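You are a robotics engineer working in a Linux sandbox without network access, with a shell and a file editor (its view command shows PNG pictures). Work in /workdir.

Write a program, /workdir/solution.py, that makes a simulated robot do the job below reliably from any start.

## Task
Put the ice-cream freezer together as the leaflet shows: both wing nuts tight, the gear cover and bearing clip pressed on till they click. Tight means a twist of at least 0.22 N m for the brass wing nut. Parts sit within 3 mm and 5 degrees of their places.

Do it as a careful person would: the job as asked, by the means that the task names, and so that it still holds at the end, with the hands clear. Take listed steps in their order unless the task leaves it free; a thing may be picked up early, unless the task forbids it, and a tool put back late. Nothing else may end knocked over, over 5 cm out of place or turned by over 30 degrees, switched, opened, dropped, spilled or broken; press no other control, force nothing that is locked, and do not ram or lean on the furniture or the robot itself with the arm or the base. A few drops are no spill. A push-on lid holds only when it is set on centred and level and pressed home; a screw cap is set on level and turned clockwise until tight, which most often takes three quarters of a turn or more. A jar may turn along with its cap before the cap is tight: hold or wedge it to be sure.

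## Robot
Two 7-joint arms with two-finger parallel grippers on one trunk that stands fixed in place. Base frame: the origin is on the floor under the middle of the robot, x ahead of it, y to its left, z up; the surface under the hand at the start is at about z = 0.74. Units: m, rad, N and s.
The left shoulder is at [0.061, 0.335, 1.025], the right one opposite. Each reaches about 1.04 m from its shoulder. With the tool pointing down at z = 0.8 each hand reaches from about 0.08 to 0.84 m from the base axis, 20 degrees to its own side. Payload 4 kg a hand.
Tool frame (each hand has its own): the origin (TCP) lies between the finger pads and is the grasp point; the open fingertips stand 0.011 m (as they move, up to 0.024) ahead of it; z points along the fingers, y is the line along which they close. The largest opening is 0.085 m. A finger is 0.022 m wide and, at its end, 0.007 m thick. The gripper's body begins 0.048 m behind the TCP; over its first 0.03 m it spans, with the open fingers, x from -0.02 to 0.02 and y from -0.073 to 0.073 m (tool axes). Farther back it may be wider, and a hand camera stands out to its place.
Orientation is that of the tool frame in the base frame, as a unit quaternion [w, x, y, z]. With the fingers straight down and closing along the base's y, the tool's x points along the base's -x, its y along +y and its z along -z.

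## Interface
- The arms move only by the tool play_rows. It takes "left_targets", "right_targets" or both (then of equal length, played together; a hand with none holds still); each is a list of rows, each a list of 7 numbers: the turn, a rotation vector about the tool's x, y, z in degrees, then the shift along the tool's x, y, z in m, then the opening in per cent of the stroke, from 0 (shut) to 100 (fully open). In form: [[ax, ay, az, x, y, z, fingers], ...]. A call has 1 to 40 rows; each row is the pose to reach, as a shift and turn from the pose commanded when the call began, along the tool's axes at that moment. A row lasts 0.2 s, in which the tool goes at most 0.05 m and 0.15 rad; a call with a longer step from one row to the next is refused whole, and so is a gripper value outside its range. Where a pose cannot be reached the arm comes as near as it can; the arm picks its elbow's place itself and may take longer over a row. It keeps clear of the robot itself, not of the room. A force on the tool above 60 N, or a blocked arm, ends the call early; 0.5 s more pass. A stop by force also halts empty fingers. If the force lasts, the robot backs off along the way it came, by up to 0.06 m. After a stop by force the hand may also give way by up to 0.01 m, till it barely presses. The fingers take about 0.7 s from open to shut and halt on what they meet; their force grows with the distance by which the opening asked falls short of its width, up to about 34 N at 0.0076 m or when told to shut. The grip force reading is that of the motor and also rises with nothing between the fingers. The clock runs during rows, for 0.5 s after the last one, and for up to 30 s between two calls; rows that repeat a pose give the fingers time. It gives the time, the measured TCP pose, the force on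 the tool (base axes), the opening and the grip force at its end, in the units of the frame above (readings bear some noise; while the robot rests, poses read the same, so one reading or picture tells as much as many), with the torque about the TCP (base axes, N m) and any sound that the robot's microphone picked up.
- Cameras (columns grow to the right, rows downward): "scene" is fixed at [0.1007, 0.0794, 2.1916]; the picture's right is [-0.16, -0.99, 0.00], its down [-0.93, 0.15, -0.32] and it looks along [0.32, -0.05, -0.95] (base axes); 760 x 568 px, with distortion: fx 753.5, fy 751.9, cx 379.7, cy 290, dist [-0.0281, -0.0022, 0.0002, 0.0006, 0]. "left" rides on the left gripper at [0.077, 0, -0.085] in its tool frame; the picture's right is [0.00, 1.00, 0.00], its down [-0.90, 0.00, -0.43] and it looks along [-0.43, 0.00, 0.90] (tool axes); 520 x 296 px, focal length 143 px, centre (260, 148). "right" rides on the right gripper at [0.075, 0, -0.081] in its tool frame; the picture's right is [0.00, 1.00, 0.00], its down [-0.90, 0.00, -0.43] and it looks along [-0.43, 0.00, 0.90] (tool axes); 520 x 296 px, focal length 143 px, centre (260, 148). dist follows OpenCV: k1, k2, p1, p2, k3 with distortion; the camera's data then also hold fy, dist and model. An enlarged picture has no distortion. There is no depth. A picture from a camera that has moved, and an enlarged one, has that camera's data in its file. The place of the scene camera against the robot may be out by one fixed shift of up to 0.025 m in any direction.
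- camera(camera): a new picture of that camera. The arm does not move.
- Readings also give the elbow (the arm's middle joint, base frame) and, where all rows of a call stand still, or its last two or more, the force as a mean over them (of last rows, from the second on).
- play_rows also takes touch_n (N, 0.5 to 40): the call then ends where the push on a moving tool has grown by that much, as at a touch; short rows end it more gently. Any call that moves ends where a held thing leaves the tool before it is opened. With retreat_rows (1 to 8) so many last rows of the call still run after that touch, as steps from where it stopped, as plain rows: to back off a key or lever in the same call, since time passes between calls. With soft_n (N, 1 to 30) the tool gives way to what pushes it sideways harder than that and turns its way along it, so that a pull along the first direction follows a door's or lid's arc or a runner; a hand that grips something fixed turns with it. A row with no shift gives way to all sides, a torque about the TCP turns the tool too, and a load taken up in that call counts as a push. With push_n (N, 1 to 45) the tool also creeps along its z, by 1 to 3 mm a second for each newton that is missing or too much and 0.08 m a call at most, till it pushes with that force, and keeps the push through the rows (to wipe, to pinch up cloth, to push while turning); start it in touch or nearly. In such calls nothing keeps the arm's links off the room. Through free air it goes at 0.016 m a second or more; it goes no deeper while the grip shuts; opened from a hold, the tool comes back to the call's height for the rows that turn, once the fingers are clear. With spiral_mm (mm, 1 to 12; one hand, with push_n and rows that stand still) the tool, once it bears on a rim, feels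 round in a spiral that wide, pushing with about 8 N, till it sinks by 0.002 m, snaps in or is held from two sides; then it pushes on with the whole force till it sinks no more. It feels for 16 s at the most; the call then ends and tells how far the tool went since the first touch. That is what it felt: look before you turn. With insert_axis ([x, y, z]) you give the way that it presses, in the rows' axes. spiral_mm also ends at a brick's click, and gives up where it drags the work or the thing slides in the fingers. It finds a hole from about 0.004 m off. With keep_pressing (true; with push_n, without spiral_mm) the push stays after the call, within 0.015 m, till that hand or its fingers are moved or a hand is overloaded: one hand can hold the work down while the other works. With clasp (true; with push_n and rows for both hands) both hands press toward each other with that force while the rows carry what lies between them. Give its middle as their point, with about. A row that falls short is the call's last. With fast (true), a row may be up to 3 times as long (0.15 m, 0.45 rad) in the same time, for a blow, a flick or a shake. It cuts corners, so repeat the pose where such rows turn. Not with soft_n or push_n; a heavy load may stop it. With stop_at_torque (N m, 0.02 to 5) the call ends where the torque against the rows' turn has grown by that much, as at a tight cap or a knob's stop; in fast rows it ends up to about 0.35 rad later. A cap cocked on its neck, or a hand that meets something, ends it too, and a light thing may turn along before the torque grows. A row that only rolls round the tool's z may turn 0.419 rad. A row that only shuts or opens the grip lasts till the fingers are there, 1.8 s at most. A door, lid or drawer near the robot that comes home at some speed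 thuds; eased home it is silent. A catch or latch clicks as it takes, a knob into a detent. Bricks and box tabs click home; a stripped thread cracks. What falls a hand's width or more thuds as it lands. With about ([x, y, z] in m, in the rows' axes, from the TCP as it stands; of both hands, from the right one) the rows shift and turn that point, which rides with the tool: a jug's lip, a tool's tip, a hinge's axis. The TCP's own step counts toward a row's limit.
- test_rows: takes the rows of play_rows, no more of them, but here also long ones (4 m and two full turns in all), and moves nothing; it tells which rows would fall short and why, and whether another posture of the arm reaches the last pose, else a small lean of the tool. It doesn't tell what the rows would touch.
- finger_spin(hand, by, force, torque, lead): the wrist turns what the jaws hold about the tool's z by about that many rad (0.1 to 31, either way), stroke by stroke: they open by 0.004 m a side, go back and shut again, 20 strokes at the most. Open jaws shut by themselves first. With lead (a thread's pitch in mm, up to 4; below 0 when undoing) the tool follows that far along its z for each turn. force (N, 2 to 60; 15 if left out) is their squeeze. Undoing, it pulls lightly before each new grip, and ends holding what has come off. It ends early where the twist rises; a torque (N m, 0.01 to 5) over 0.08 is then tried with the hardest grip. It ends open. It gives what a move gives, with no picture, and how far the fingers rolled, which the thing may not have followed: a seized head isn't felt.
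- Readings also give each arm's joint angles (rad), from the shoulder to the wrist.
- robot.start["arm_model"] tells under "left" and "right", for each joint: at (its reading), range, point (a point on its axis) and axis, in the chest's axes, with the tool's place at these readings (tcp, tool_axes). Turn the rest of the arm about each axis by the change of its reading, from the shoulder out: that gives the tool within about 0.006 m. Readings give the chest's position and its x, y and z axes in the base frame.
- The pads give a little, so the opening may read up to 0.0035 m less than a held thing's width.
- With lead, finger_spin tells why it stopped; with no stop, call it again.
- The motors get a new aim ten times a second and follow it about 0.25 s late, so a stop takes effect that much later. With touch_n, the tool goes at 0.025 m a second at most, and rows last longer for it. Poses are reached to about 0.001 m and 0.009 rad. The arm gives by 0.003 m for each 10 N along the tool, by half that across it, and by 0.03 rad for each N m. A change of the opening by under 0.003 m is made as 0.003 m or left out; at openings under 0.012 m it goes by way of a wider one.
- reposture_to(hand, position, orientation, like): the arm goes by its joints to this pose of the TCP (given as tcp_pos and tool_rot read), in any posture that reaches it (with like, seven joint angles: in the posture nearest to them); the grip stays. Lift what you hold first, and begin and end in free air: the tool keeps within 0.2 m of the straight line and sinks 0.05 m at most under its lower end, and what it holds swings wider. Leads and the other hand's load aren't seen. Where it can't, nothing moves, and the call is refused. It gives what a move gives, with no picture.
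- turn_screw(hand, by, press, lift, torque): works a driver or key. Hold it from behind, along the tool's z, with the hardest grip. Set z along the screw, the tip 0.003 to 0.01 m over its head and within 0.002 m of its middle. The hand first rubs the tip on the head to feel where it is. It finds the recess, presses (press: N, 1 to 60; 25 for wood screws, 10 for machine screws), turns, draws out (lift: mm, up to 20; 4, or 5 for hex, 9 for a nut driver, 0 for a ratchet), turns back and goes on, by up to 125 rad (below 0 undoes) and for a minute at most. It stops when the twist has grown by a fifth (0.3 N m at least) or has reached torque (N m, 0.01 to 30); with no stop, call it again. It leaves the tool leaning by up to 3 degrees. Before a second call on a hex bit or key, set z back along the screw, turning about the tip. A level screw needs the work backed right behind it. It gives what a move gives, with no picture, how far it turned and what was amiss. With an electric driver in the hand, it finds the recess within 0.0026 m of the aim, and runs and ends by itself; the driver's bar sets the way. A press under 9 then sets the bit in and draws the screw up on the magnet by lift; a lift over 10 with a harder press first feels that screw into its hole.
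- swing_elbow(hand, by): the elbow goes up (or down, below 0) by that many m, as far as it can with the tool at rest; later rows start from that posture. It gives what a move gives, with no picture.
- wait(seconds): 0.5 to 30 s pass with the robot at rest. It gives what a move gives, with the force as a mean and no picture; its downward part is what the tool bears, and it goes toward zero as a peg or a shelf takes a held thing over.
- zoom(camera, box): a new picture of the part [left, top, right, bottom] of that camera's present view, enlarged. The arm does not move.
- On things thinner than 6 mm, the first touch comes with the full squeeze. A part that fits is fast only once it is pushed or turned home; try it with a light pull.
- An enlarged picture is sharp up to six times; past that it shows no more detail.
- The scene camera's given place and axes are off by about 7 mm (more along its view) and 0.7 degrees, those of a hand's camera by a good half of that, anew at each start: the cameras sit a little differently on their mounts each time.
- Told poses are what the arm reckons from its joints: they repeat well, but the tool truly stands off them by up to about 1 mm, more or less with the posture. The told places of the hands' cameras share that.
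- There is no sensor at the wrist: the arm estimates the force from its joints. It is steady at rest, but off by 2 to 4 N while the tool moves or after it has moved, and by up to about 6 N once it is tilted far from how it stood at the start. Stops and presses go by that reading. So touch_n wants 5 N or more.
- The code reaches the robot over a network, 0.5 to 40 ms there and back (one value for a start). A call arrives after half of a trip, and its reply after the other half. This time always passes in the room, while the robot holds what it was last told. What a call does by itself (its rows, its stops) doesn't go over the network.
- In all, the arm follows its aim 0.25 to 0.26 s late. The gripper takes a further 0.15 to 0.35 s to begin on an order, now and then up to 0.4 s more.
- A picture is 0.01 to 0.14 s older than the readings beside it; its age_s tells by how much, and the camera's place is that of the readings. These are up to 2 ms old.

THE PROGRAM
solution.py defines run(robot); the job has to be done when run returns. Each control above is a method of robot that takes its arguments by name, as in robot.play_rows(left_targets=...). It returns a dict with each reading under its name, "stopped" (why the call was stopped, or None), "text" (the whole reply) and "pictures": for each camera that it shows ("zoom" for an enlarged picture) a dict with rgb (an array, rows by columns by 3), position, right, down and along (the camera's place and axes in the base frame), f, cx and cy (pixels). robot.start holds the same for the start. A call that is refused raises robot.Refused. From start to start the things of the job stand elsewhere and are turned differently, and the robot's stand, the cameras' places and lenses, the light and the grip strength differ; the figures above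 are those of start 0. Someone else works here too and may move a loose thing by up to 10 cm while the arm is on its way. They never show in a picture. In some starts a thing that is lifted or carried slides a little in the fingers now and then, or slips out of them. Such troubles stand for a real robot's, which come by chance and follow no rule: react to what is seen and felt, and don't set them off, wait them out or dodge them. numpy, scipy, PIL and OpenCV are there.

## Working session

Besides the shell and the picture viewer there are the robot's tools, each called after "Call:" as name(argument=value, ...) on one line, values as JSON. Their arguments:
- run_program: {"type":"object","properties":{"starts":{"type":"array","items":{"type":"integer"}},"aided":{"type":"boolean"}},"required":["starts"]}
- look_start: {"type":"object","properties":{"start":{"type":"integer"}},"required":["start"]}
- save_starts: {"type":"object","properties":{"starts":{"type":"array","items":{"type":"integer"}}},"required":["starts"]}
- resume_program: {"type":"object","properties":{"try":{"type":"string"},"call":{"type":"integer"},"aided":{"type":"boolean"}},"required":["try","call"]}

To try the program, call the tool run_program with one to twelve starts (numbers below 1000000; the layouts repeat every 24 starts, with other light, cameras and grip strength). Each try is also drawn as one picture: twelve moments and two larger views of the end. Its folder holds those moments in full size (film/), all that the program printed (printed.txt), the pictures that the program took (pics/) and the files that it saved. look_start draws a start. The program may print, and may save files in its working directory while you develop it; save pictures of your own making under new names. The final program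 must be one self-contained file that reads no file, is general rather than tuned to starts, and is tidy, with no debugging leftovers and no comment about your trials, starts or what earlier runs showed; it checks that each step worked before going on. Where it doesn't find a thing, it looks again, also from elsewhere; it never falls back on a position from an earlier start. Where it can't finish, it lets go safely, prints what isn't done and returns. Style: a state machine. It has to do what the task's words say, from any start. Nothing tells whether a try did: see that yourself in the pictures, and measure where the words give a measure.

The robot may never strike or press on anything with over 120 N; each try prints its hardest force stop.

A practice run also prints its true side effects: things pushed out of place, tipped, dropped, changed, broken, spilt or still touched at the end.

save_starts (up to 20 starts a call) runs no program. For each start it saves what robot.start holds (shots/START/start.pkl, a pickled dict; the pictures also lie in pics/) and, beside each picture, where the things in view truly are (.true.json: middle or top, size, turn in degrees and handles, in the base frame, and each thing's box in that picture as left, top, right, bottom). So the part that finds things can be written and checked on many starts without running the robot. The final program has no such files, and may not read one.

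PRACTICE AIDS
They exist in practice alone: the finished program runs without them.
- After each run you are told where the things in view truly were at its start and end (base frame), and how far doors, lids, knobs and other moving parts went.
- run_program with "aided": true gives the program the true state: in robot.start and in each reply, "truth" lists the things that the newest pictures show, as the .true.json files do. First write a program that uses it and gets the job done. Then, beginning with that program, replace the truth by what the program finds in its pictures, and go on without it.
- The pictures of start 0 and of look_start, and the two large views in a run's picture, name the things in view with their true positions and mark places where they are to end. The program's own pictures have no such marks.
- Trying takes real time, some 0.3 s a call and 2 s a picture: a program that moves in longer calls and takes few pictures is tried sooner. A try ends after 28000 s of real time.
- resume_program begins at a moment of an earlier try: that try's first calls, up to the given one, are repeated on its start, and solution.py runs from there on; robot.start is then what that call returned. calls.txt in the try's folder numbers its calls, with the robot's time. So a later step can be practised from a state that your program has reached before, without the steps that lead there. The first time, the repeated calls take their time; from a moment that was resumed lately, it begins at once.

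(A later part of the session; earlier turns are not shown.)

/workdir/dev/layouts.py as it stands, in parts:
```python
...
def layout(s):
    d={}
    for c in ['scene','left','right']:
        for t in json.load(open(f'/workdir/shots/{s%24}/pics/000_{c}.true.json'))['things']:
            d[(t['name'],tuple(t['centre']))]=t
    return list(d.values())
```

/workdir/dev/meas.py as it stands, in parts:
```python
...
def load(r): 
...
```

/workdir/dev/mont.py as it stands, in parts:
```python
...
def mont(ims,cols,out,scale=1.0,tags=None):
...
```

```bash
cd /workdir && cat dev/meas.py && cat dev/xlib.py && cat dev/c0.py && cat dev/layouts.py && cat dev/mont.py
```

```text
"""dev tool: parametric multi-view edge fitting (units mm for models)"""
import numpy as np, cv2, pickle
from scipy.spatial.transform import Rotation as Rot
from mont import mont
def q2R(q): return Rot.from_quat([q[1],q[2],q[3],q[0]]).as_matrix()
def RV(v): return Rot.from_rotvec(v).as_matrix()
def Rz(d): return RV([0,0,np.radians(d)])
class Prism:
    """convex polygon (2D) extruded along local z from z0 to z1; R,t place it"""
    def __init__(s,poly,z0,z1,R=np.eye(3),t=(0,0,0),show=True,n=8):
        s.poly=np.array(poly,float); s.z=(z0,z1); s.R=np.array(R); s.t=np.array(t,float); s.show=show; s.n=n
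    def edges(s,eye):
        a=np.c_[s.poly,np.full(len(s.poly),s.z[0])]; b=np.c_[s.poly,np.full(len(s.poly),s.z[1])]
        A=np.r_[a,b,a]; B=np.r_[np.roll(a,-1,0),np.roll(b,-1,0),b]
        u=(np.arange(s.n)+1)/(s.n+1)
        P=(A[:,None]+(B-A)[:,None]*u[None,:,None]).reshape(-1,3); T=np.repeat(B-A,s.n,0)
        return P@s.R.T+s.t, T@s.R.T/np.linalg.norm(T,axis=1)[:,None]
    def blocks(s,P,eye,m=0.15):
        p=(P-s.t)@s.R; d=(eye-s.t)@s.R-p
        e=np.roll(s.poly,-1,0)-s.poly; n=np.c_[e[:,1],-e[:,0]]; n/=np.linalg.norm(n,axis=1)[:,None]
        off=(n*s.poly).sum(1)
        if (n@s.poly.mean(0)-off)[0]>0: n,off=-n,-off
        N=np.r_[np.c_[n,np.zeros(len(n))],[[0,0,1],[0,0,-1]]]; O=np.r_[off,max(s.z),-min(s.z)]-m
        a=O-p@N.T; b=d@N.T; b[np.abs(b)<1e-9]=1e-9; t=a/b
        return np.maximum(np.where(b<0,t,-np.inf).max(1),0)<np.minimum(np.where(b>0,t,np.inf).min(1),1)
def Box(x0,x1,y0,y1,z0,z1,**k): return Prism([(x0,y0),(x1,y0),(x1,y1),(x0,y1)],z0,z1,**k)
class Cyl:
    def __init__(s,r,z0,z1,ri=0,R=np.eye(3),t=(0,0,0),show=True,n=40,r0=None,sil=True):
        s.r=r; s.r0=r if r0 is None else r0; s.ri=ri; s.z=(z0,z1); s.R=np.array(R); s.t=np.array(t,float); s.show=show; s.n=n; s.sil=sil
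    def edges(s,eye):
        a=np.arange(s.n)*2*np.pi/s.n; c=np.c_[np.cos(a),np.sin(a),0*a]; tg=np.c_[-np.sin(a),np.cos(a),0*a]
        P=[];T=[]
        for r,z in [(s.r0,s.z[0]),(s.r,s.z[1])]+([(s.ri,s.z[0]),(s.ri,s.z[1])] if s.ri else []):
            P.append(c*r+[0,0,z]); T.append(tg)
        e=(eye-s.t)@s.R; u=(np.arange(10)+1)/11
        if s.sil:
          re=s.r0+(s.r-s.r0)*(e[2]-s.z[0])/(s.z[1]-s.z[0])
          for sg in(1,-1):
            b=np.arctan2(e[1],e[0])+sg*np.arccos(np.clip(re/np.hypot(e[0],e[1]),-1,1))
            A=np.array([s.r0*np.cos(b),s.r0*np.sin(b),s.z[0]]); B=np.array([s.r*np.cos(b),s.r*np.sin(b),s.z[1]])
            P.append(A+(B-A)*u[:,None]); T.append(np.tile((B-A)/np.linalg.norm(B-A),(10,1)))
        return np.concatenate(P)@s.R.T+s.t,np.concatenate(T)@s.R.T
    def blocks(s,P,eye,m=0.15):
        p=(P-s.t)@s.R; d=(eye-s.t)@s.R-p; dz=np.where(np.abs(d[:,2])<1e-9,1e-9,d[:,2])
        ta=(min(s.z)+m-p[:,2])/dz; tb=(max(s.z)-m-p[:,2])/dz
        t0=np.clip(np.minimum(ta,tb),0,1); t1=np.clip(np.maximum(ta,tb),0,1)
        tc=np.clip(-(p[:,:2]*d[:,:2]).sum(1)/((d[:,:2]**2).sum(1)+1e-12),t0,t1)
        rad=lambda t: np.linalg.norm(p[:,:2]+d[:,:2]*t[:,None],axis=1)
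        return (t1>t0)&(rad(tc)<min(s.r,s.r0)-m)&(np.maximum(rad(t0),rad(t1))>s.ri+m*(s.ri>0))
class Curve:
    show=True
    def __init__(s,P,T): s.P=P; s.T=T
    def edges(s,eye): return s.P,s.T
    def blocks(s,P,eye): return np.zeros(len(P),bool)
def Circ(r,z,x=0,y=0,n=30):
    a=np.arange(n)*2*np.pi/n; return Curve(np.c_[x+r*np.cos(a),y+r*np.sin(a),z+0*a],np.c_[-np.sin(a),np.cos(a),0*a])
def Poly(V,closed=True,n=8):
    V=np.array(V,float); A=V if closed else V[:-1]; B=np.roll(V,-1,0)[:len(A)]; u=(np.arange(n)+1)/(n+1)
    T=np.repeat(B-A,n,0); return Curve((A[:,None]+(B-A)[:,None]*u[None,:,None]).reshape(-1,3),T/np.linalg.norm(T,axis=1)[:,None])
def Sq(h,z,x=0,y=0,hy=None):
    hy=h if hy is None else hy
    return Poly([(x-h,y-hy,z),(x+h,y-hy,z),(x+h,y+hy,z),(x-h,y+hy,z)])
class V:
    def __init__(s,p):
        s.p=p; s.rgb=p['rgb']; s.hand=p.get('hand'); s.f=p['f']; s.c=np.array([p['cx'],p['cy']])-0.5
        U,_,W=np.linalg.svd(np.c_[p['right'],p['down'],p['along']]); s.R0=U@W; s.t0=np.array(p['position'])*1000
        s.img=cv2.GaussianBlur(np.sqrt(s.rgb.astype(np.float32)+4)*16,(0,0),0.7)
    def cam(s,cal):
        s.f=s.p['f']*(1+cal[6]/100)
        return s.Rt@RV(np.radians(cal[3:6]))@M0, s.tt+s.Rt@(cal[:3]+[77,0,-85])
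    def proj(s,P,R,t):
        q=(P-t)@R; return q[:,:2]/q[:,2:]*s.f+s.c
def peaks(v,uv,nr,L):
    ss=np.arange(-L,L+0.01,0.5,dtype=np.float32); tg=np.c_[-nr[:,1],nr[:,0]]
    pr=0
    for k in(-1.5,0,1.5):
        m=((uv+k*tg)[:,None]+nr[:,None]*ss[None,:,None]).astype(np.float32)
        pr=pr+cv2.remap(v.img,m[...,0],m[...,1],cv2.INTER_CUBIC,borderMode=cv2.BORDER_REPLICATE)/3
    g=np.linalg.norm(pr[:,2:]-pr[:,:-2],axis=2); ss=ss[1:-1]
    a,b,c=g[:,:-2],g[:,1:-1],g[:,2:]; pk=(b>a)&(b>=c)&(b>3)
    pos=ss[1:-1]+0.25*(a-c)/np.minimum(a-2*b+c,-1e-6)
    return np.where(pk,pos,99),np.where(pk,b/(b+15),0)
def pose_of(d,pre=''):
    return Rz(d.get(pre+'yaw',0))@RV(np.radians([d.get(pre+'rx',0),0,0]))@RV(np.radians([0,d.get(pre+'ry',0),0])),np.array([d[pre+'x'],d[pre+'y'],d[pre+'z']])
def geom(items,d,calf,vis=None):
    """items: (view, model fn, pose fn). returns per item uv, normals, visible"""
    out=[]
    for k,(v,mf,pf) in enumerate(items):
        R,t=v.cam(calf(d,v)); Rp,tp=pf(d,v); Rc=Rp.T@R; eye=(t-tp)@Rp; S=mf(d,v)
        E=[s.edges(eye) for s in S if s.show]; P=np.concatenate([e[0] for e in E]); T=np.concatenate([e[1] for e in E])
        uv=v.proj(P,Rc,eye)
        if vis is not None: out.append(uv[vis[k]]); continue
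        tg=v.proj(P+0.1*T,Rc,eye)-uv; tg/=np.linalg.norm(tg,axis=1)[:,None]+1e-12
        ok=(uv[:,0]>3)&(uv[:,1]>3)&(uv[:,0]<v.rgb.shape[1]-4)&(uv[:,1]<v.rgb.shape[0]-4)
        for s in S: ok&=~s.blocks(P,eye)
        out.append((uv[ok],np.c_[-tg[:,1],tg[:,0]][ok],ok))
    return out
def fit(items,d,free,calf,sig=(6,4,3,2,1.5,1,0.7,0.7),prior=None,quiet=False):
    d=dict(d); d0=dict(d); prior=prior or {}
    for sg in sig:
        G=geom(items,d,calf); vis=[g[2] for g in G]; uv=np.concatenate([g[0] for g in G]); nr=np.concatenate([g[1] for g in G])
        pk=[peaks(it[0],g[0],g[1],max(3,3*sg)) for it,g in zip(items,G) if len(g[0])]
        pos=np.concatenate([p[0] for p in pk]); wt=np.concatenate([p[1] for p in pk])
        J=[]
        for k in free:
            e=dict(d); e[k]+=0.01; J.append(((np.concatenate(geom(items,e,calf,vis))-uv)*nr).sum(1)/0.01)
        J=np.array(J).T; dx=np.zeros(len(free)); pw=np.array([1/prior.get(k,3.0)**2 for k in free])*sg**2; off=np.array([d[k]-d0[k] for k in free])
        for it in range(8):
            w=wt**2*np.exp(-0.5*((pos-(J@dx)[:,None])/sg)**2); W=w.sum(1); tgt=(w*pos).sum(1)/(W+1e-12); W=W/(W+0.1)
            H=(J*W[:,None]).T@J+np.diag(pw); dx=np.linalg.solve(H,J.T@(W*tgt)-pw*off)
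        for k,e in zip(free,dx): d[k]+=e
    res=tgt-J@dx; rms=np.sqrt((W*res**2).sum()/W.sum()); sd=np.sqrt(np.diag(np.linalg.inv(H)))*rms
    if not quiet: print(f'inl {W.mean():.2f} rms {rms:.2f} |',' '.join(f'{k}={d[k]:.2f}'+(f'(±{s:.1f})' if s>0.15 else '') for k,s in zip(free,sd)))
    return d
def draw(items,d,calf,cols=3,sc=1.3,out='/workdir/pics/m.png'):
    ims={}
    for it,g in zip(items,geom(items,d,calf)):
        if id(it[0]) not in ims: ims[id(it[0])]=cv2.resize((255*(it[0].rgb/255.)**0.7).astype(np.uint8),None,fx=sc,fy=sc,interpolation=cv2.INTER_CUBIC)
        im=ims[id(it[0])]
        for p,n in zip((g[0]+0.5)*sc-0.5,g[1]):
            t=np.array([-n[1],n[0]])*1.2
            cv2.line(im,tuple(np.round((p-t)*16).astype(int)),tuple(np.round((p+t)*16).astype(int)),(255,0,255),1,cv2.LINE_AA,4)
    if out: mont(list(ims.values()),cols,out)
    return list(ims.values())
def ortho(v,cal,R,t,ext,res=0.2,grid=5,axes=(0,1),level=0):
    """rectify onto the plane through the part frame"""
    xs=np.arange(ext[0],ext[1],res); ys=np.arange(ext[3],ext[2],-res); P=np.full((len(ys),len(xs),3),float(level))
    P[...,axes[0]]=xs[None]; P[...,axes[1]]=ys[:,None]
    uv=v.proj(P.reshape(-1,3)@R.T+t,*v.cam(cal)).reshape(len(ys),len(xs),2).astype(np.float32)
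    im=cv2.remap((255*(v.rgb/255.)**0.7).astype(np.uint8),uv[...,0],uv[...,1],cv2.INTER_CUBIC); o=im.copy()
    for g in range(-300,300,grid):
        c=(255,255,0) if g%(2*grid)==0 else (0,255,255)
        u=int(round((g-ext[0])/res)); w=int(round((ext[3]-g)/res))
        cv2.line(o,(u,0),(u,9999),c,1); cv2.line(o,(0,w),(9999,w),c,1)
    im=cv2.addWeighted(im,0.75,o,0.25,0)
    for g in range(-300,300,2*grid):
        u=int(round((g-ext[0])/res)); w=int(round((ext[3]-g)/res))
        cv2.putText(im,str(g),(u-8,len(ys)-3),0,0.35,(255,255,255),1); cv2.putText(im,str(g),(0,w+4),0,0.35,(255,255,255),1)
    return im
CK=['tx','ty','tz','ax','ay','az','f']
a_=np.radians(25.45); M0=np.array([[0,1,0],[-np.cos(a_),0,-np.sin(a_)],[-np.sin(a_),0,np.cos(a_)]]).T
def calf(d,v): return np.array([d.get(v.hand[0]+k,0.) for k in CK])
def load(r): 
    L=[V(p) for p in pickle.load(open(f'/workdir/runs/{r}/shots.pkl','rb'))]
    for h in('left','right'):
        vs=[v for v in L if v.hand==h]
        if not vs: continue
        M=Rot.from_matrix([q2R(v.p['q']).T@v.R0 for v in vs]).mean().as_matrix()
        for v in vs: v.Rt=v.R0@M.T; v.tt=np.array(v.p['tcp'])*1000
    return L
import numpy as np, pickle, json
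from scipy.spatial.transform import Rotation as Rot
def q2R(q): return Rot.from_quat([q[1],q[2],q[3],q[0]]).as_matrix()
def Rz(a): return Rot.from_rotvec([0,0,a]).as_matrix()
def down(camdir):
    c,s=np.cos(camdir),np.sin(camdir)
    x=np.array([c,s,0.]); z=np.array([0,0,-1.]); return np.column_stack([x,np.cross(z,x),z])
CAMP=np.array([0.076,0,-0.083])
class X:
    def __init__(s,robot):
        s.r=robot; s.last=robot.start; s.grip={}; s.n=0; s.log=[]
        s.truth=robot.start.get('truth')
        for h in('left','right'): s.grip[h]=100 if s.last[h+'_grip_width']>0.08 else 0
    def pose(s,h): return np.array(s.last[h+'_tcp_pos']),q2R(s.last[h+'_tool_rot'])
    def T(s,name): return [t for t in s.truth if name in t['name']]
    def upd(s,r):
        if 'left_tcp_pos' in r: s.last=r
        if r.get('truth'): s.truth=r['truth']
        return r
    def rows(s,h,p,R=None,step=0.045,astep=0.13,grip=None,spin=None):
        p0,R0=s.pose(h)
        if R is None: R=R0
        d=R0.T@(np.array(p)-p0); w=Rot.from_matrix(R0.T@R).as_rotvec()
        n=max(1,int(np.ceil(max(np.linalg.norm(d)/step,np.linalg.norm(w)/astep))))
        g=s.grip[h] if grip is None else grip
        return [list(map(float,list(np.degrees(w)*(i+1)/n)+list(d*(i+1)/n)+[g])) for i in range(n)]
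    def move(s,h,p,R=None,step=0.045,astep=0.13,grip=None,hold=1,**kw):
        if grip is not None: s.grip[h]=grip
        rows=s.rows(h,p,R,step,astep)
        if len(rows)+hold>40:
            s.upd(s.r.play_rows(**{h+'_targets':rows[:30]},**kw))
            if s.last['stopped']: return s.last
            return s.move(h,p,R,step,astep,None,hold,**kw)
        r=s.upd(s.r.play_rows(**{h+'_targets':rows+[rows[-1]]*hold},**kw))
        return r
    def fine(s,h,p,R=None,tol=0.0003,**kw):
        if R is None: R=s.pose(h)[1]
        r=s.move(h,p,R,**kw)
        for i in range(3):
            if r['stopped'] or np.linalg.norm(s.pose(h)[0]-p)<tol: break
            r=s.move(h,p,R,**kw)
        return r
    def setgrip(s,h,g):
        s.grip[h]=g
        return s.upd(s.r.play_rows(**{h+'_targets':[[0,0,0,0,0,0,g]]*2}))
    def shot(s,h,tag,pt=None,size=None,zoom=None):
        if pt is None:
            r=s.upd(s.r.camera(camera=h)); P=r['pictures'][h]
        else:
            p0,R0=s.pose(h)
            c=R0.T@(np.array(pt)-p0)-CAMP
            al=c@[-0.43,0,0.9028]; u=260+143*c[1]/al; v=148+143*(c@[-0.9028,0,-0.43])/al
            hh=max(296/12,143*size/2/al) if zoom is None else 148/zoom
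            hh=min(hh,148); hw=hh*520/296
            u=min(max(u,hw),520-hw); v=min(max(v,hh),296-hh)
            r=s.upd(s.r.zoom(camera=h,box=[int(round(u-hw)),int(round(v-hh)),int(round(u+hw)),int(round(v+hh))])); P=r['pictures']['zoom']
        P=dict(P); P.update(tag=tag,hand=h,tcp=s.last[h+'_tcp_pos'],q=s.last[h+'_tool_rot'],width=s.last[h+'_grip_width'],truth=s.truth,joints=s.last[h+'_joint angles'])
        s.log.append(P); return P
    def save(s,name='shots.pkl'): pickle.dump(s.log,open(name,'wb'))
    def view(s,h,pt,az,el,dist,tilt=None):
        """camera at azimuth az, elevation el, distance dist from pt; the tool leans by tilt toward the point"""
        az=np.radians(az); el=np.radians(el)
        cam=np.array(pt)+dist*np.array([np.cos(az)*np.cos(el),np.sin(az)*np.cos(el),np.sin(el)])
        if tilt is None: tilt=max(0,np.degrees(np.pi/2-el)-15)
        R=down(az)@Rot.from_rotvec([0,-np.radians(tilt),0]).as_matrix()
        return cam-R@CAMP,R
    def show(s,h,tag=''):
        r=s.last
        print(tag,'t',r['time'],r[h+'_tcp_pos'],r[h+'_tool_rot'],'F',r[h+'_ft_force'],'T',r[h+'_ft_torque'],'w',r[h+'_grip_width'],r[h+'_gripper_force'],'stop',r['stopped'],{k:v for k,v in r.items() if not(k.startswith('left') or k.startswith('right') or k.startswith('chest') or k in('text','time','truth','pictures','stopped','arm_model'))})
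from meas import *
D0=dict(ltx=-2.75,lty=-4.3,ltz=1.5,lax=.19,lay=.22,laz=.49,rtx=7.35,rty=5.1,rtz=-7.3,rax=.46,ray=.55,raz=.06)
A=load('004_start0')
def O(i,pos,yaw,ext,axes=(0,1),level=0,res=0.25):
    v=A[i]; return ortho(v,calf(D0,v),Rz(yaw),np.array(pos,float),ext,res=res,axes=axes,level=level)
import json,numpy as np
def layout(s):
    d={}
    for c in ['scene','left','right']:
        for t in json.load(open(f'/workdir/shots/{s%24}/pics/000_{c}.true.json'))['things']:
            d[(t['name'],tuple(t['centre']))]=t
    return list(d.values())
import pickle,sys,cv2,numpy as np
def mont(ims,cols,out,scale=1.0,tags=None):
    h=max(i.shape[0] for i in ims);w=max(i.shape[1] for i in ims)
    rows=(len(ims)+cols-1)//cols
    W=np.zeros((rows*h,cols*w,3),np.uint8)
    for k,im in enumerate(ims):
        im=np.ascontiguousarray(im).copy()
        if tags: cv2.putText(im,str(tags[k]),(4,14),cv2.FONT_HERSHEY_SIMPLEX,0.5,(255,255,0),1,cv2.LINE_AA)
        W[k//cols*h:k//cols*h+im.shape[0],k%cols*w:k%cols*w+im.shape[1]]=im
    if scale!=1: W=cv2.resize(W,None,fx=scale,fy=scale,interpolation=cv2.INTER_CUBIC if scale>1 else cv2.INTER_AREA)
    cv2.imwrite(out,W[:,:,::-1])
if __name__=='__main__':
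    L=pickle.load(open(sys.argv[1],'rb'))
    idx=eval(sys.argv[2]) if len(sys.argv)>2 else range(len(L))
    idx=[i for i in idx if i<len(L)]
    mont([L[i]['rgb'] for i in idx],int(sys.argv[3]) if len(sys.argv)>3 else 3,'/workdir/pics/m.png',float(sys.argv[4]) if len(sys.argv)>4 else 1,[f"{i} {L[i]['tag']}" for i in idx])
```

```bash
cd /workdir && cat dev/t4.py dev/t6.py dev/t7.py dev/plotlay.py; cat solution.py | tail -20; python -c "
import sys; sys.path.insert(0,'dev')
from layouts import layout
for t in layout(0): print(t)
"
```

```text
from meas import *
def tub(d,v):
    S=[Cyl(d['ro'],10,d['h'],ri=d['ri'],r0=d['ro']-6,show=False),Circ(d['ro'],d['h'],n=90),Circ(d['ri'],d['h'],n=90),Circ(d['so'],d['sh'],n=50)]
    for sg in(1,-1):
        S+=[Poly([(sg*90,d['ew'],d['eh']),(sg*d['el'],d['ew'],d['eh']),(sg*d['el'],-d['ew'],d['eh']),(sg*90,-d['ew'],d['eh'])],False,12),Cyl(d['sr'],d['eh'],d['st'],t=(sg*d['sx'],0,0),n=12)]
    return S
def fing(d,v):
    w=v.p['width']*500; S=[]
    z=np.sqrt(57.15**2-(w+d['fe'])**2)-np.sqrt(57.15**2-(42.5+d['fe'])**2)
    for sg in(1,-1):
        a,b,c=sg*(w+d['fa']),sg*(w+d['fb']),sg*(w+d['fc'])
        S+=[Poly([(d['fx'],a,z+d['fz0']),(d['fx'],a,z+d['fz1'])],False,20),Poly([(d['fx'],b,z+d['fz0']),(d['fx'],b,z+d['fz1'])],False,20),
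            Poly([(d['fx'],a,z+d['fz1']),(d['fx'],b,z+d['fz1'])],False,5),Poly([(d['fx'],a,z+d['fz0']),(d['fx'],b,z+d['fz0'])],False,5)]
        if w>10: S+=[Poly([(-d['ff'],c,z-24),(-d['ff'],c,z+6)],False,20),Poly([(-7,c,z+d['ft']),(7,c,z+d['ft'])],False,14)]
    return S
import meas
def calf(d,v): return np.array([d.get(v.run+v.hand[0]+k,0.) for k in CK])
d=dict(ro=87.8,ri=78.1,h=125,so=53,sh=22,ew=16.8,el=115.8,eh=125,sr=3.7,st=175,sx=99.1,fa=2,fb=7.2,fc=0,fx=11,ff=11,fz0=-26.7,fz1=8,ft=11,fe=-6)
items=[];cal=[];pos=[];FI={}
for run,(x,y,yaw) in (('0',(670,30,1.4)),('1',(600,30,-90)),('10',(576,70,-91))):
    L=load('005_start'+run)
    for v in L: v.run=run
    for h in 'lr':
        pre=run+h; d.update({pre+'x':x,pre+'y':y,pre+'z':740,pre+'yaw':yaw}); d.update({pre+k:0. for k in CK})
        it=[(v,tub,lambda d,v:pose_of(d,v.run+v.hand[0])) for v in L if v.hand and v.hand[0]==h and v.p['tag'].startswith('calz')]
        c=[pre+k for k in CK[:6]]; pr={k:(0.7 if k[-2]=='a' else 6) for k in c}
        best=None
        d=fit(it,d,[pre+'x',pre+'y',pre+'yaw']+c,calf,sig=(25,20,16,12,10,8,6,5,4,2,1,.7),prior=pr)
        FI[pre]=[(v,fing,lambda d,v:(v.Rt,v.tt)) for v in L if v.hand and v.hand[0]==h and v.p['tag'].startswith('fing')]
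        items+=it+FI[pre]; cal+=c; pos+=[pre+'x',pre+'y',pre+'yaw',pre+'z']
pr={k:(0.7 if k[-2]=='a' else 6) for k in cal}; pr.update({k:0.05 for k in pos if k[-1]=='z'})
G=['fa','fb','fc','fx','ff','fz0','fz1','ft','fe']
d=fit(sum(FI.values(),[]),d,['fz0','fz1','ft','fe'],calf,sig=(3,2,1.5))
d=fit(items,d,G+['ri','h','so','sh','ew','el','eh','sr','sx']+cal+pos,calf,sig=(3,2,1.5,1,.7,.7),prior=pr)
pickle.dump(d,open('cal3.pkl','wb'))
for pre in FI:
    print(pre,calf(d,FI[pre][0][0]).round(2))
    c=[pre+k for k in CK[:6]]
    fit(FI[pre],d,c,calf,sig=(1,.7,.7),prior={k:100 for k in c})
draw(FI['0l']+FI['0r']+FI['10r'],d,calf,3,1.2)
from c0 import *
PF=lambda d,v:pose_of(d)
IM=[]
def go(name,model,views,d,free,stages=None,show=None,pose=('x','y','yaw'),big=(8,6,4,3)):
    d=dict(D0,**d); it=[(A[i],model,PF) for i in views]; print(name)
    d=fit(it,d,list(pose),calf,sig=big,quiet=True)
    d=fit(it,d,list(pose)+free,calf,sig=stages or (4,3,2,1.5,1,.7,.7),prior={k:1.5 for k in free})
    IM.extend(draw([(A[i],model,PF) for i in (show or views)],d,calf,sc=1.15,out=None)); return d
def lid(d,v): return [Cyl(d['r'],d['z0'],d['z1'],n=60),Cyl(d['hr'],d['z1'],d['z2'],ri=d['ri'])]
go('lid',lid,[0,1,2],dict(x=492,y=398,z=740,r=47,z0=5,z1=8,z2=19,hr=13,ri=6.5),['r','z0','z1','z2','hr','ri'],pose='xy',show=[1])
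def dasher(d,v):
    S=[Box(-d['fl'],d['fl'],-d['fw'],d['fw'],0,d['fh']),Box(-d['fw'],d['fw'],-d['fl'],d['fl'],0,d['fh']),Cyl(d['r'],d['fh'],d['sh'],n=16),Box(-d['q'],d['q'],-d['q'],d['q'],d['sh'],d['qh']),Sq(d['q2'],d['top']),
       Box(-d['cl'],d['cl'],-d['cw'],d['cw'],d['c0'],d['c1'])]
    for sg in(1,-1):
        S+=[Box(-d['p'],d['p'],-d['p'],d['p'],d['c1'],d['ph'],t=(sg*d['px'],0,0),n=4),Sq(d['p2'],d['pt'],sg*d['px'])]
        for z in(d['b1'],d['b2']): S.append(Box(-d['bt'],d['bt'],0,sg*d['bl'],-d['bh'],d['bh'],R=RV([0,np.radians(sg*d['ba']),0]),t=(0,0,z)))
    return S
go('dasher',dasher,[3,4,5,6],dict(x=544,y=213,z=740,yaw=-73,fl=41,fw=5,fh=4,r=5.7,sh=133,q=4,qh=158,q2=2.7,top=160,cl=27,cw=5,c0=86,c1=92,p=3,ph=106,px=21,p2=1.8,pt=108,b1=28,b2=60,bt=1,bl=35,bh=8,ba=30),
   'fl fw fh r sh q qh q2 top cl cw c0 c1 p ph px p2 pt b1 b2 bt bl bh ba'.split(),show=[3,4,6],stages=(2,1.5,1,.7,.7))
def stand(d,v):
    S=[Box(-d['L'],d['L'],-d['W'],d['W'],0,d['H']),Box(-d['p'],d['p'],-d['p'],d['p'],d['H'],d['c0']),Box(-d['cl'],d['cl'],-d['cw'],d['cw'],d['c0'],d['c1'])]
    for a in(0,180):
        R=Rz(a)@RV([0,np.radians(d['tl']),0]); t=Rz(a)@[d['hx'],0,d['hz']]
        S+=[Cyl(d['r'],-d['hh'],0,R=R,t=t,n=24),Box(d['b0'],d['b1'],-d['bt'],d['bt'],-d['bl'],0,R=R,t=t)]
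        q=Sq(d['q'],0); q.P=q.P@R.T+t; q.T=q.T@R.T; S.append(q)
    return S
go('stand',stand,[7,8,9,10],dict(x=664,y=379,z=740,yaw=-103,L=50,W=35,H=8,p=7,c0=86,c1=92,cl=36,cw=5,tl=4,hx=31,hz=110.5,r=7,hh=18,b0=7,b1=20,bt=2.5,bl=92,q=3.4),'L W H p c0 c1 cl cw tl hx hz r hh b0 b1 bt bl q'.split(),show=[7,9])
def can(d,v): return [Circ(d['r'],d['h'],n=80),Circ(d['ri'],d['h'],n=80)]
go('can',can,[11,12],dict(x=762,y=218,z=740,r=46,ri=43.5,h=125),['r','ri','h'],pose='xy',show=[11],stages=(2,1,.7))
def frame(d,v):
    S=[Box(-d['L'],d['L'],-d['W'],d['W'],0,d['H'],n=30),Cyl(d['r'],d['H'],d['ch'],ri=d['ri'],n=60),Cyl(d['r'],0,d['fl'],n=60),Circ(d['hr'],d['H'],d['hx']),Circ(d['hr'],d['H'],-d['hx']),Circ(d['cr'],d['fl']),Box(-d['aw'],d['aw'],31,d['o0'],0,d['ah'],n=14)]
    for sg in(1,-1):
        S+=[Box(sg*31,sg*d['rl'],-d['rw'],d['rw'],d['H'],d['rh']),Box(sg*d['sw'],sg*d['bw'],d['i0'],d['i1'],d['sf'],d['bh']),Box(sg*d['sw'],sg*d['bw'],d['o0'],d['o1'],d['sf'],d['bh'])]
    S+=[Box(-d['bw'],d['bw'],d['i0'],d['i1'],d['bz'],d['sf']),Box(-d['bw'],d['bw'],d['o0'],d['o1'],d['bz'],d['sf'])]
    return S
go('frame',frame,[17,18,19],dict(x=661-37,y=-281+1.3,z=740,yaw=-92,L=114,W=15,H=9,r=32,ri=29,ch=40,fl=9,hr=4.6,hx=99,cr=7,aw=8,ah=12,rl=75,rw=6,rh=17,sw=5.5,bw=12,i0=35,i1=44,o0=88,o1=106,sf=23,bh=36,bz=2),'L W H r ri ch fl hr hx cr aw ah rl rw rh sw bw i0 i1 o0 o1 sf bh bz'.split(),stages=(5,4,3,2,1.5,1,.7,.7))
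RX=RV([0,np.pi/2,0])
def crank(d,v):
    return [Cyl(d['sr'],-d['sl'],d['sl'],R=RX,n=20),Cyl(d['r'],d['p1'],d['a0'],R=RX,n=12),Cyl(d['pr'],d['p0'],d['p1'],R=RX,n=20),Box(d['a0'],d['a1'],d['y0'],d['y1'],-d['aw'],d['aw'],n=16),Cyl(d['hr'],d['a1']+2,d['h1'],R=RX,t=(0,d['hy'],0),n=20)]
P=np.array([500,-183,740])+Rz(131)@[14,38,9]
go('crank',crank,[20,21,22],dict(x=P[0],y=P[1],z=749,yaw=131-67,rx=0,ry=2,sr=8,sl=17,r=5,p1=-37,p0=-46,pr=11,a0=52,a1=57,y0=7,y1=-64,aw=7,hr=10,h1=110,hy=-56),'sr sl r p1 p0 pr a0 a1 y0 y1 aw hr h1 hy'.split(),pose=('x','y','z','yaw','rx','ry'),stages=(8,6,4,3,2,1.5,1,.7),big=(16,12,8,6))
mont(IM,3,'/workdir/pics/m.png')
from c0 import *
exec(open('t6.py').read().split('def lid')[0].split('\n',1)[1])
def crown(d,v):
    S=[Cyl(d['r'],0,d['h']),Cyl(d['hr'],d['h'],d['top']),Sq(d['q'],d['top'])]
    for k in range(24): S.append(Box(d['t0'],d['t1'],-d['tw'],d['tw'],d['h'],d['th'],R=Rz(15*k+d['ph']),n=1))
    return S
go('crown',crown,[23,24],dict(x=445,y=57,z=740,yaw=-50,r=24,h=5,hr=8.5,top=22,q=4.4,t0=17,t1=24,tw=0.8,th=9,ph=7.5),'r h hr top q t0 t1 tw th ph'.split())
def spacer(d,v): return [Cyl(d['r'],0,d['h'],ri=d['ri'])]
go('spacer',spacer,[25,26],dict(x=513,y=-13,z=740,r=15,h=26,ri=4.7),['r','h','ri'],pose='xy')
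def cover(d,v): return [Cyl(d['r'],0,d['h']),Cyl(d['r2'],d['h'],d['h2']),Cyl(d['kr'],d['h2'],d['kh']),Circ(d['k2'],d['top'])]
go('cover',cover,[27,28],dict(x=660,y=-134,z=740,r=36.5,h=10,r2=33,h2=14,kr=8,kh=27,k2=6,top=29),'r h r2 h2 kr kh k2 top'.split(),pose='xy')
def clip(d,v): return [Box(-d['L'],d['L'],-d['W'],d['W'],d['z0'],d['H']),Box(d['l'],d['L'],-d['W'],d['W'],0,d['z0']),Box(-d['l'],-d['L'],-d['W'],d['W'],0,d['z0'])]
go('clip',clip,[29,30,31],dict(x=538,y=-358,z=740,yaw=62,L=15.8,W=9,H=20,z0=12,l=12.3),'L W H z0 l'.split())
def nut(d,v):
    S=[Cyl(d['r'],0,d['h']),Cyl(d['r2'],d['h'],d['h2'],ri=d['ri'],r0=d['r'],sil=False)]
    for a in(0,180):
        S.append(Prism([(d['x0'],d['z0']),(d['x1'],d['z1']),(d['x2'],d['z2']),(d['x3'],d['z2']),(d['x4'],d['z4'])],-d['t'],d['t'],R=Rz(a)@RV([np.pi/2,0,0])))
    return S
go('nut',nut,[32,33,34],dict(x=474,y=-428,z=740,yaw=68,r=9,h=9,r2=7,h2=11,ri=4,x0=8,z0=3,x1=21,z1=13,x2=20,z2=22,x3=14,x4=6,z4=11,t=1.7),'r h r2 h2 ri x0 z0 x1 z1 x2 z2 x3 x4 z4 t'.split())
def crank(d,v):
    RX=RV([0,np.pi/2,0])
    return [Cyl(d['sr'],-d['sl'],d['sl'],R=RX,n=20),Cyl(d['r'],d['p1'],d['a0'],R=RX,n=12),Cyl(d['pr'],d['p0'],d['p1'],R=RX,n=20,show=False),Box(d['a0'],d['a0']+5,d['y0'],d['y1'],-d['aw'],d['aw'],n=16),Cyl(d['hr'],d['a0']+8,d['h1'],R=RX,t=(0,d['hy'],0),n=20)]
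go('crank',crank,[20,21,22],dict(x=462.58,y=-197.14,z=749.26,yaw=62.62,rx=-4.78,ry=0.73,sr=8,sl=17.5,r=5,p1=-38,p0=-46,pr=10,a0=50,y0=7,y1=-62,aw=7,hr=10.3,h1=106,hy=-55),'sr sl r a0 y0 y1 aw hr h1 hy'.split(),pose=('x','y','z','yaw','rx','ry'),stages=(3,2,1.5,1,.7),big=(4,3,2),show=[20,21])
IM.append(ortho(A[21],calf(D0,A[21]),Rz(62.62),np.array([462.58,-197.14,749.26]),(-55,-10,-16,16),res=0.1))
mont(IM,3,'/workdir/pics/m.png')
from layouts import *
import cv2,sys
from mont import mont
def plot(s):
    im=np.full((300,600,3),235,np.uint8); k=470
    P=lambda x,y:(int(300-y*k),int(290-(x-0.36)*k))
    for sy in(0.33,-0.33): cv2.circle(im,P(0.06,sy),int(0.70*k),(170,170,255),1)
    for t in layout(s):
        c=t['centre']; a=np.radians(t['yaw']); n=t['name'].split()[-1]; u=np.array([np.cos(a),np.sin(a)]); v=np.array([-u[1],u[0]]); c=np.array(c[:2])
        L=lambda p,q,col,w: cv2.line(im,P(*p),P(*q),col,w)
        if n=='tub': cv2.circle(im,P(*c),int(0.088*k),(200,120,40),-1); L(c-0.116*u,c+0.116*u,(90,90,90),5); L(c,c+0.176*v,(255,0,0),1)
        elif n=='frame': o=c-0.037*v; L(o-0.114*u,o+0.114*u,(0,60,200),12); L(o,o+0.106*v,(0,60,200),8); cv2.circle(im,P(*o),15,(0,60,200),-1)
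        elif n=='crank': u=np.array([np.cos(a+0.37),np.sin(a+0.37)]); v=np.array([-u[1],u[0]]); L(c+0.027*u+0.08*v,c+0.027*u-0.025*v,(200,0,0),5); L(c-0.027*u-0.025*v,c-0.027*u-0.08*v,(200,0,0),9)
        else: cv2.circle(im,P(*c),int(t['size'][0]/2*k),(60,60,60),1); cv2.putText(im,n[:4],P(*c),0,0.4,(0,0,0),1)
    return im
S=eval(sys.argv[1]); mont([plot(s) for s in S],3,'/workdir/pics/m.png',1,S)
        R=down(az)@Rot.from_rotvec([0,-np.radians(tilt),0]).as_matrix()
        return cam-R@CAMP,R
    def show(s,h,tag=''):
        r=s.last
        print(tag,'t',r['time'],r[h+'_tcp_pos'],r[h+'_tool_rot'],'F',r[h+'_ft_force'],'T',r[h+'_ft_torque'],'w',r[h+'_grip_width'],r[h+'_gripper_force'],'stop',r['stopped'],{k:v for k,v in r.items() if not(k.startswith('left') or k.startswith('right') or k.startswith('chest') or k in('text','time','truth','pictures','stopped','arm_model'))})
def run(robot):
    x=X(robot)
    x.move('right',[0.35,-0.45,1.08],hold=0)
    h='left'; c=np.array([0.67,0.03,0.853])
    def G(c,a): return c+0.083*np.array([np.cos(a),np.sin(a),0]),down(a+np.pi/2)
    a=np.radians(150)
    g,R=G(c,a)
    x.move(h,g+[0,0,0.12],R,grip=35); x.move(h,g,R,hold=3); x.show(h,'pre'); x.setgrip(h,0); x.show(h,'grip')
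    for k in range(1,5):
        x.move(h,g+[0,0,0.012*k],R,hold=4,step=0.004); x.show(h,'lift'); x.upd(robot.camera(camera='scene')); t=x.T('tub')[0]; print(t['centre'],t['tilt'],t['yaw'])
    x.move(h,g+[0,0,0.004],R,hold=1,step=0.004)
    for k in range(1,7):
        g,R=G(c+np.array([-0.06,0,0.004*6/k])*k/6,a+np.radians(10*k)); x.move(h,g,R,step=0.005,astep=0.04,hold=0)
    x.show(h,'turned')
    x.move(h,g-[0,0,0.004],R); x.setgrip(h,35); x.move(h,x.pose(h)[0]+[0,0,0.15])
{'name': 'wooden freezer tub', 'centre': [0.67, 0.03, 0.827], 'size': [0.232, 0.176, 0.175], 'yaw': 1.0, 'tilt': 0, 'foot_top_z': [0.74, 0.915], 'box': [311, 145, 396, 222]}
{'name': 'cream cylinder', 'centre': [0.762, 0.218, 0.802], 'size': [0.092, 0.092, 0.125], 'yaw': 106.0, 'tilt': 0, 'foot_top_z': [0.74, 0.865], 'box': [381, 182, 435, 230]}
{'name': 'dasher', 'centre': [0.544, 0.213, 0.82], 'size': [0.082, 0.082, 0.16], 'yaw': -73.0, 'tilt': 0, 'foot_top_z': [0.74, 0.9], 'box': [393, 117, 485, 158]}
{'name': 'white scraper', 'centre': [0.656, 0.346, 0.804], 'size': [0.027, 0.014, 0.092], 'yaw': -103.0, 'tilt': 4, 'foot_top_z': [0.757, 0.851], 'box': [436, 165, 484, 188]}
{'name': 'white scraper', 'centre': [0.672, 0.412, 0.804], 'size': [0.027, 0.014, 0.092], 'yaw': 77.0, 'tilt': 4, 'foot_top_z': [0.757, 0.851], 'box': [460, 170, 506, 192]}
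{'name': 'cylinder lid', 'centre': [0.492, 0.398, 0.749], 'size': [0.094, 0.094, 0.019], 'yaw': -170.0, 'tilt': 0, 'foot_top_z': [0.74, 0.759], 'box': [464, 95, 508, 130]}
{'name': 'blue gear frame', 'centre': [0.661, -0.281, 0.76], 'size': [0.228, 0.138, 0.04], 'yaw': -92.0, 'tilt': 0, 'foot_top_z': [0.74, 0.78], 'box': [205, 145, 278, 188]}
{'name': 'black spacer', 'centre': [0.513, -0.013, 0.753], 'size': [0.03, 0.03, 0.026], 'yaw': 69.0, 'tilt': 0, 'foot_top_z': [0.74, 0.766], 'box': [327, 115, 343, 128]}
{'name': 'black spacer', 'centre': [0.797, 0.32, 0.753], 'size': [0.03, 0.03, 0.026], 'yaw': -106.0, 'tilt': 0, 'foot_top_z': [0.74, 0.766]}
{'name': 'brass crown gear', 'centre': [0.445, 0.057, 0.751], 'size': [0.048, 0.048, 0.022], 'yaw': -50.0, 'tilt': 0, 'foot_top_z': [0.74, 0.762], 'box': [354, 85, 377, 106]}
{'name': 'freezer crank', 'centre': [0.5, -0.183, 0.751], 'size': [0.023, 0.164, 0.076], 'yaw': 131.0, 'tilt': 95, 'foot_top_z': [0.733, 0.769], 'box': [250, 89, 295, 140]}
{'name': 'brass wing nut', 'centre': [0.709, -0.488, 0.751], 'size': [0.042, 0.018, 0.022], 'yaw': -36.0, 'tilt': 0, 'foot_top_z': [0.74, 0.762], 'box': [178, 174, 187, 184]}
{'name': 'brass wing nut', 'centre': [0.474, -0.428, 0.751], 'size': [0.042, 0.018, 0.022], 'yaw': 68.0, 'tilt': 0, 'foot_top_z': [0.74, 0.762], 'box': [174, 103, 191, 111]}
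{'name': 'blue gear cover', 'centre': [0.66, -0.134, 0.754], 'size': [0.073, 0.073, 0.029], 'yaw': -77.0, 'tilt': 0, 'foot_top_z': [0.74, 0.769], 'box': [276, 154, 298, 175]}
{'name': 'black bearing clip', 'centre': [0.538, -0.358, 0.75], 'size': [0.032, 0.018, 0.02], 'yaw': 62.0, 'tilt': 0, 'foot_top_z': [0.74, 0.76], 'box': [206, 124, 220, 136]}
```

View /workdir/start0/pics/000_scene.png

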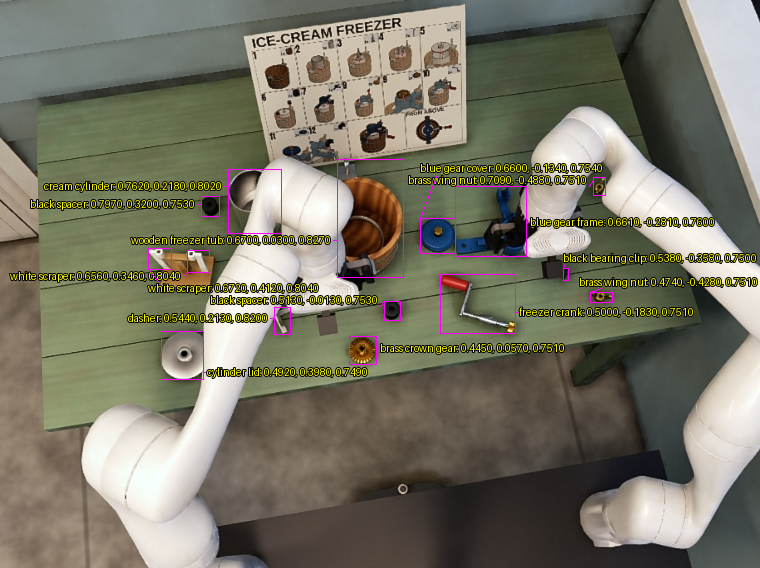

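```bash
cd /workdir/dev && python mont.py ../runs/004_start0/shots.pkl "[0,1,3,4,7,8,11,13,17,18,20,21,23,25,27,28,29,30,32,33]" 4 0.85
```

```text
(no output)
```

View /workdir/pics/m.png

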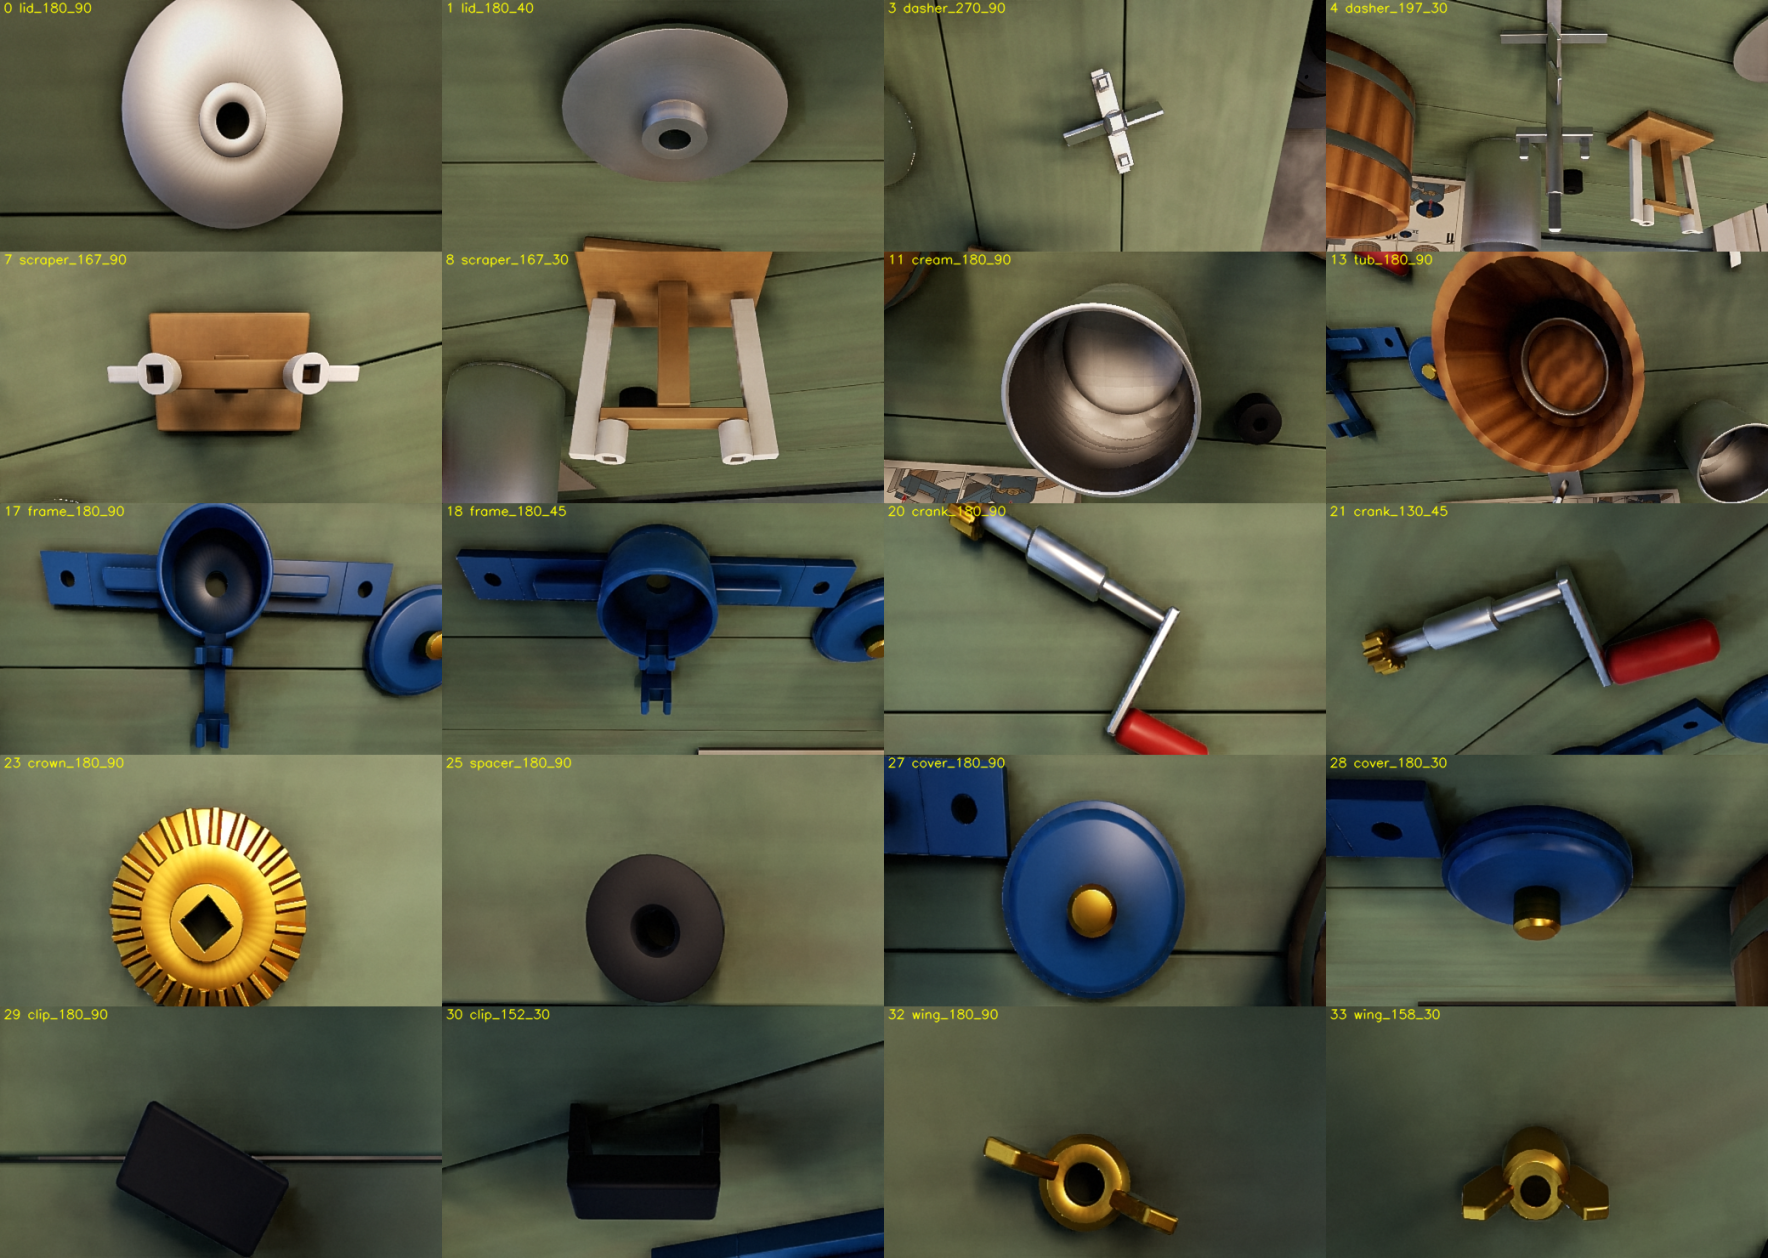

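```bash
cd /workdir/dev && python - <<'E'
import pickle
L=pickle.load(open('../runs/005_start0/shots.pkl','rb'))
print([(i,p['tag']) for i,p in enumerate(L)])
from mont import mont
ims=[p['rgb'] for p in L if 'leaf' in p['tag']]
mont(ims,3,'/workdir/pics/m.png',1.1)
E
```

```text
[(0, 'cal180'), (1, 'calz180'), (2, 'cal270'), (3, 'calz270'), (4, 'cal360'), (5, 'calz360'), (6, 'cal450'), (7, 'calz450'), (8, 'fing100'), (9, 'fing50'), (10, 'fing0'), (11, 'leaf'), (12, 'leafz'), (13, 'leafz'), (14, 'leafz'), (15, 'leafz'), (16, 'leafz'), (17, 'leafz'), (18, 'leafz'), (19, 'leafz'), (20, 'leafz'), (21, 'cal180'), (22, 'calz180'), (23, 'cal270'), (24, 'calz270'), (25, 'cal360'), (26, 'calz360'), (27, 'cal450'), (28, 'calz450'), (29, 'fing100'), (30, 'fing50'), (31, 'fing0')]
```

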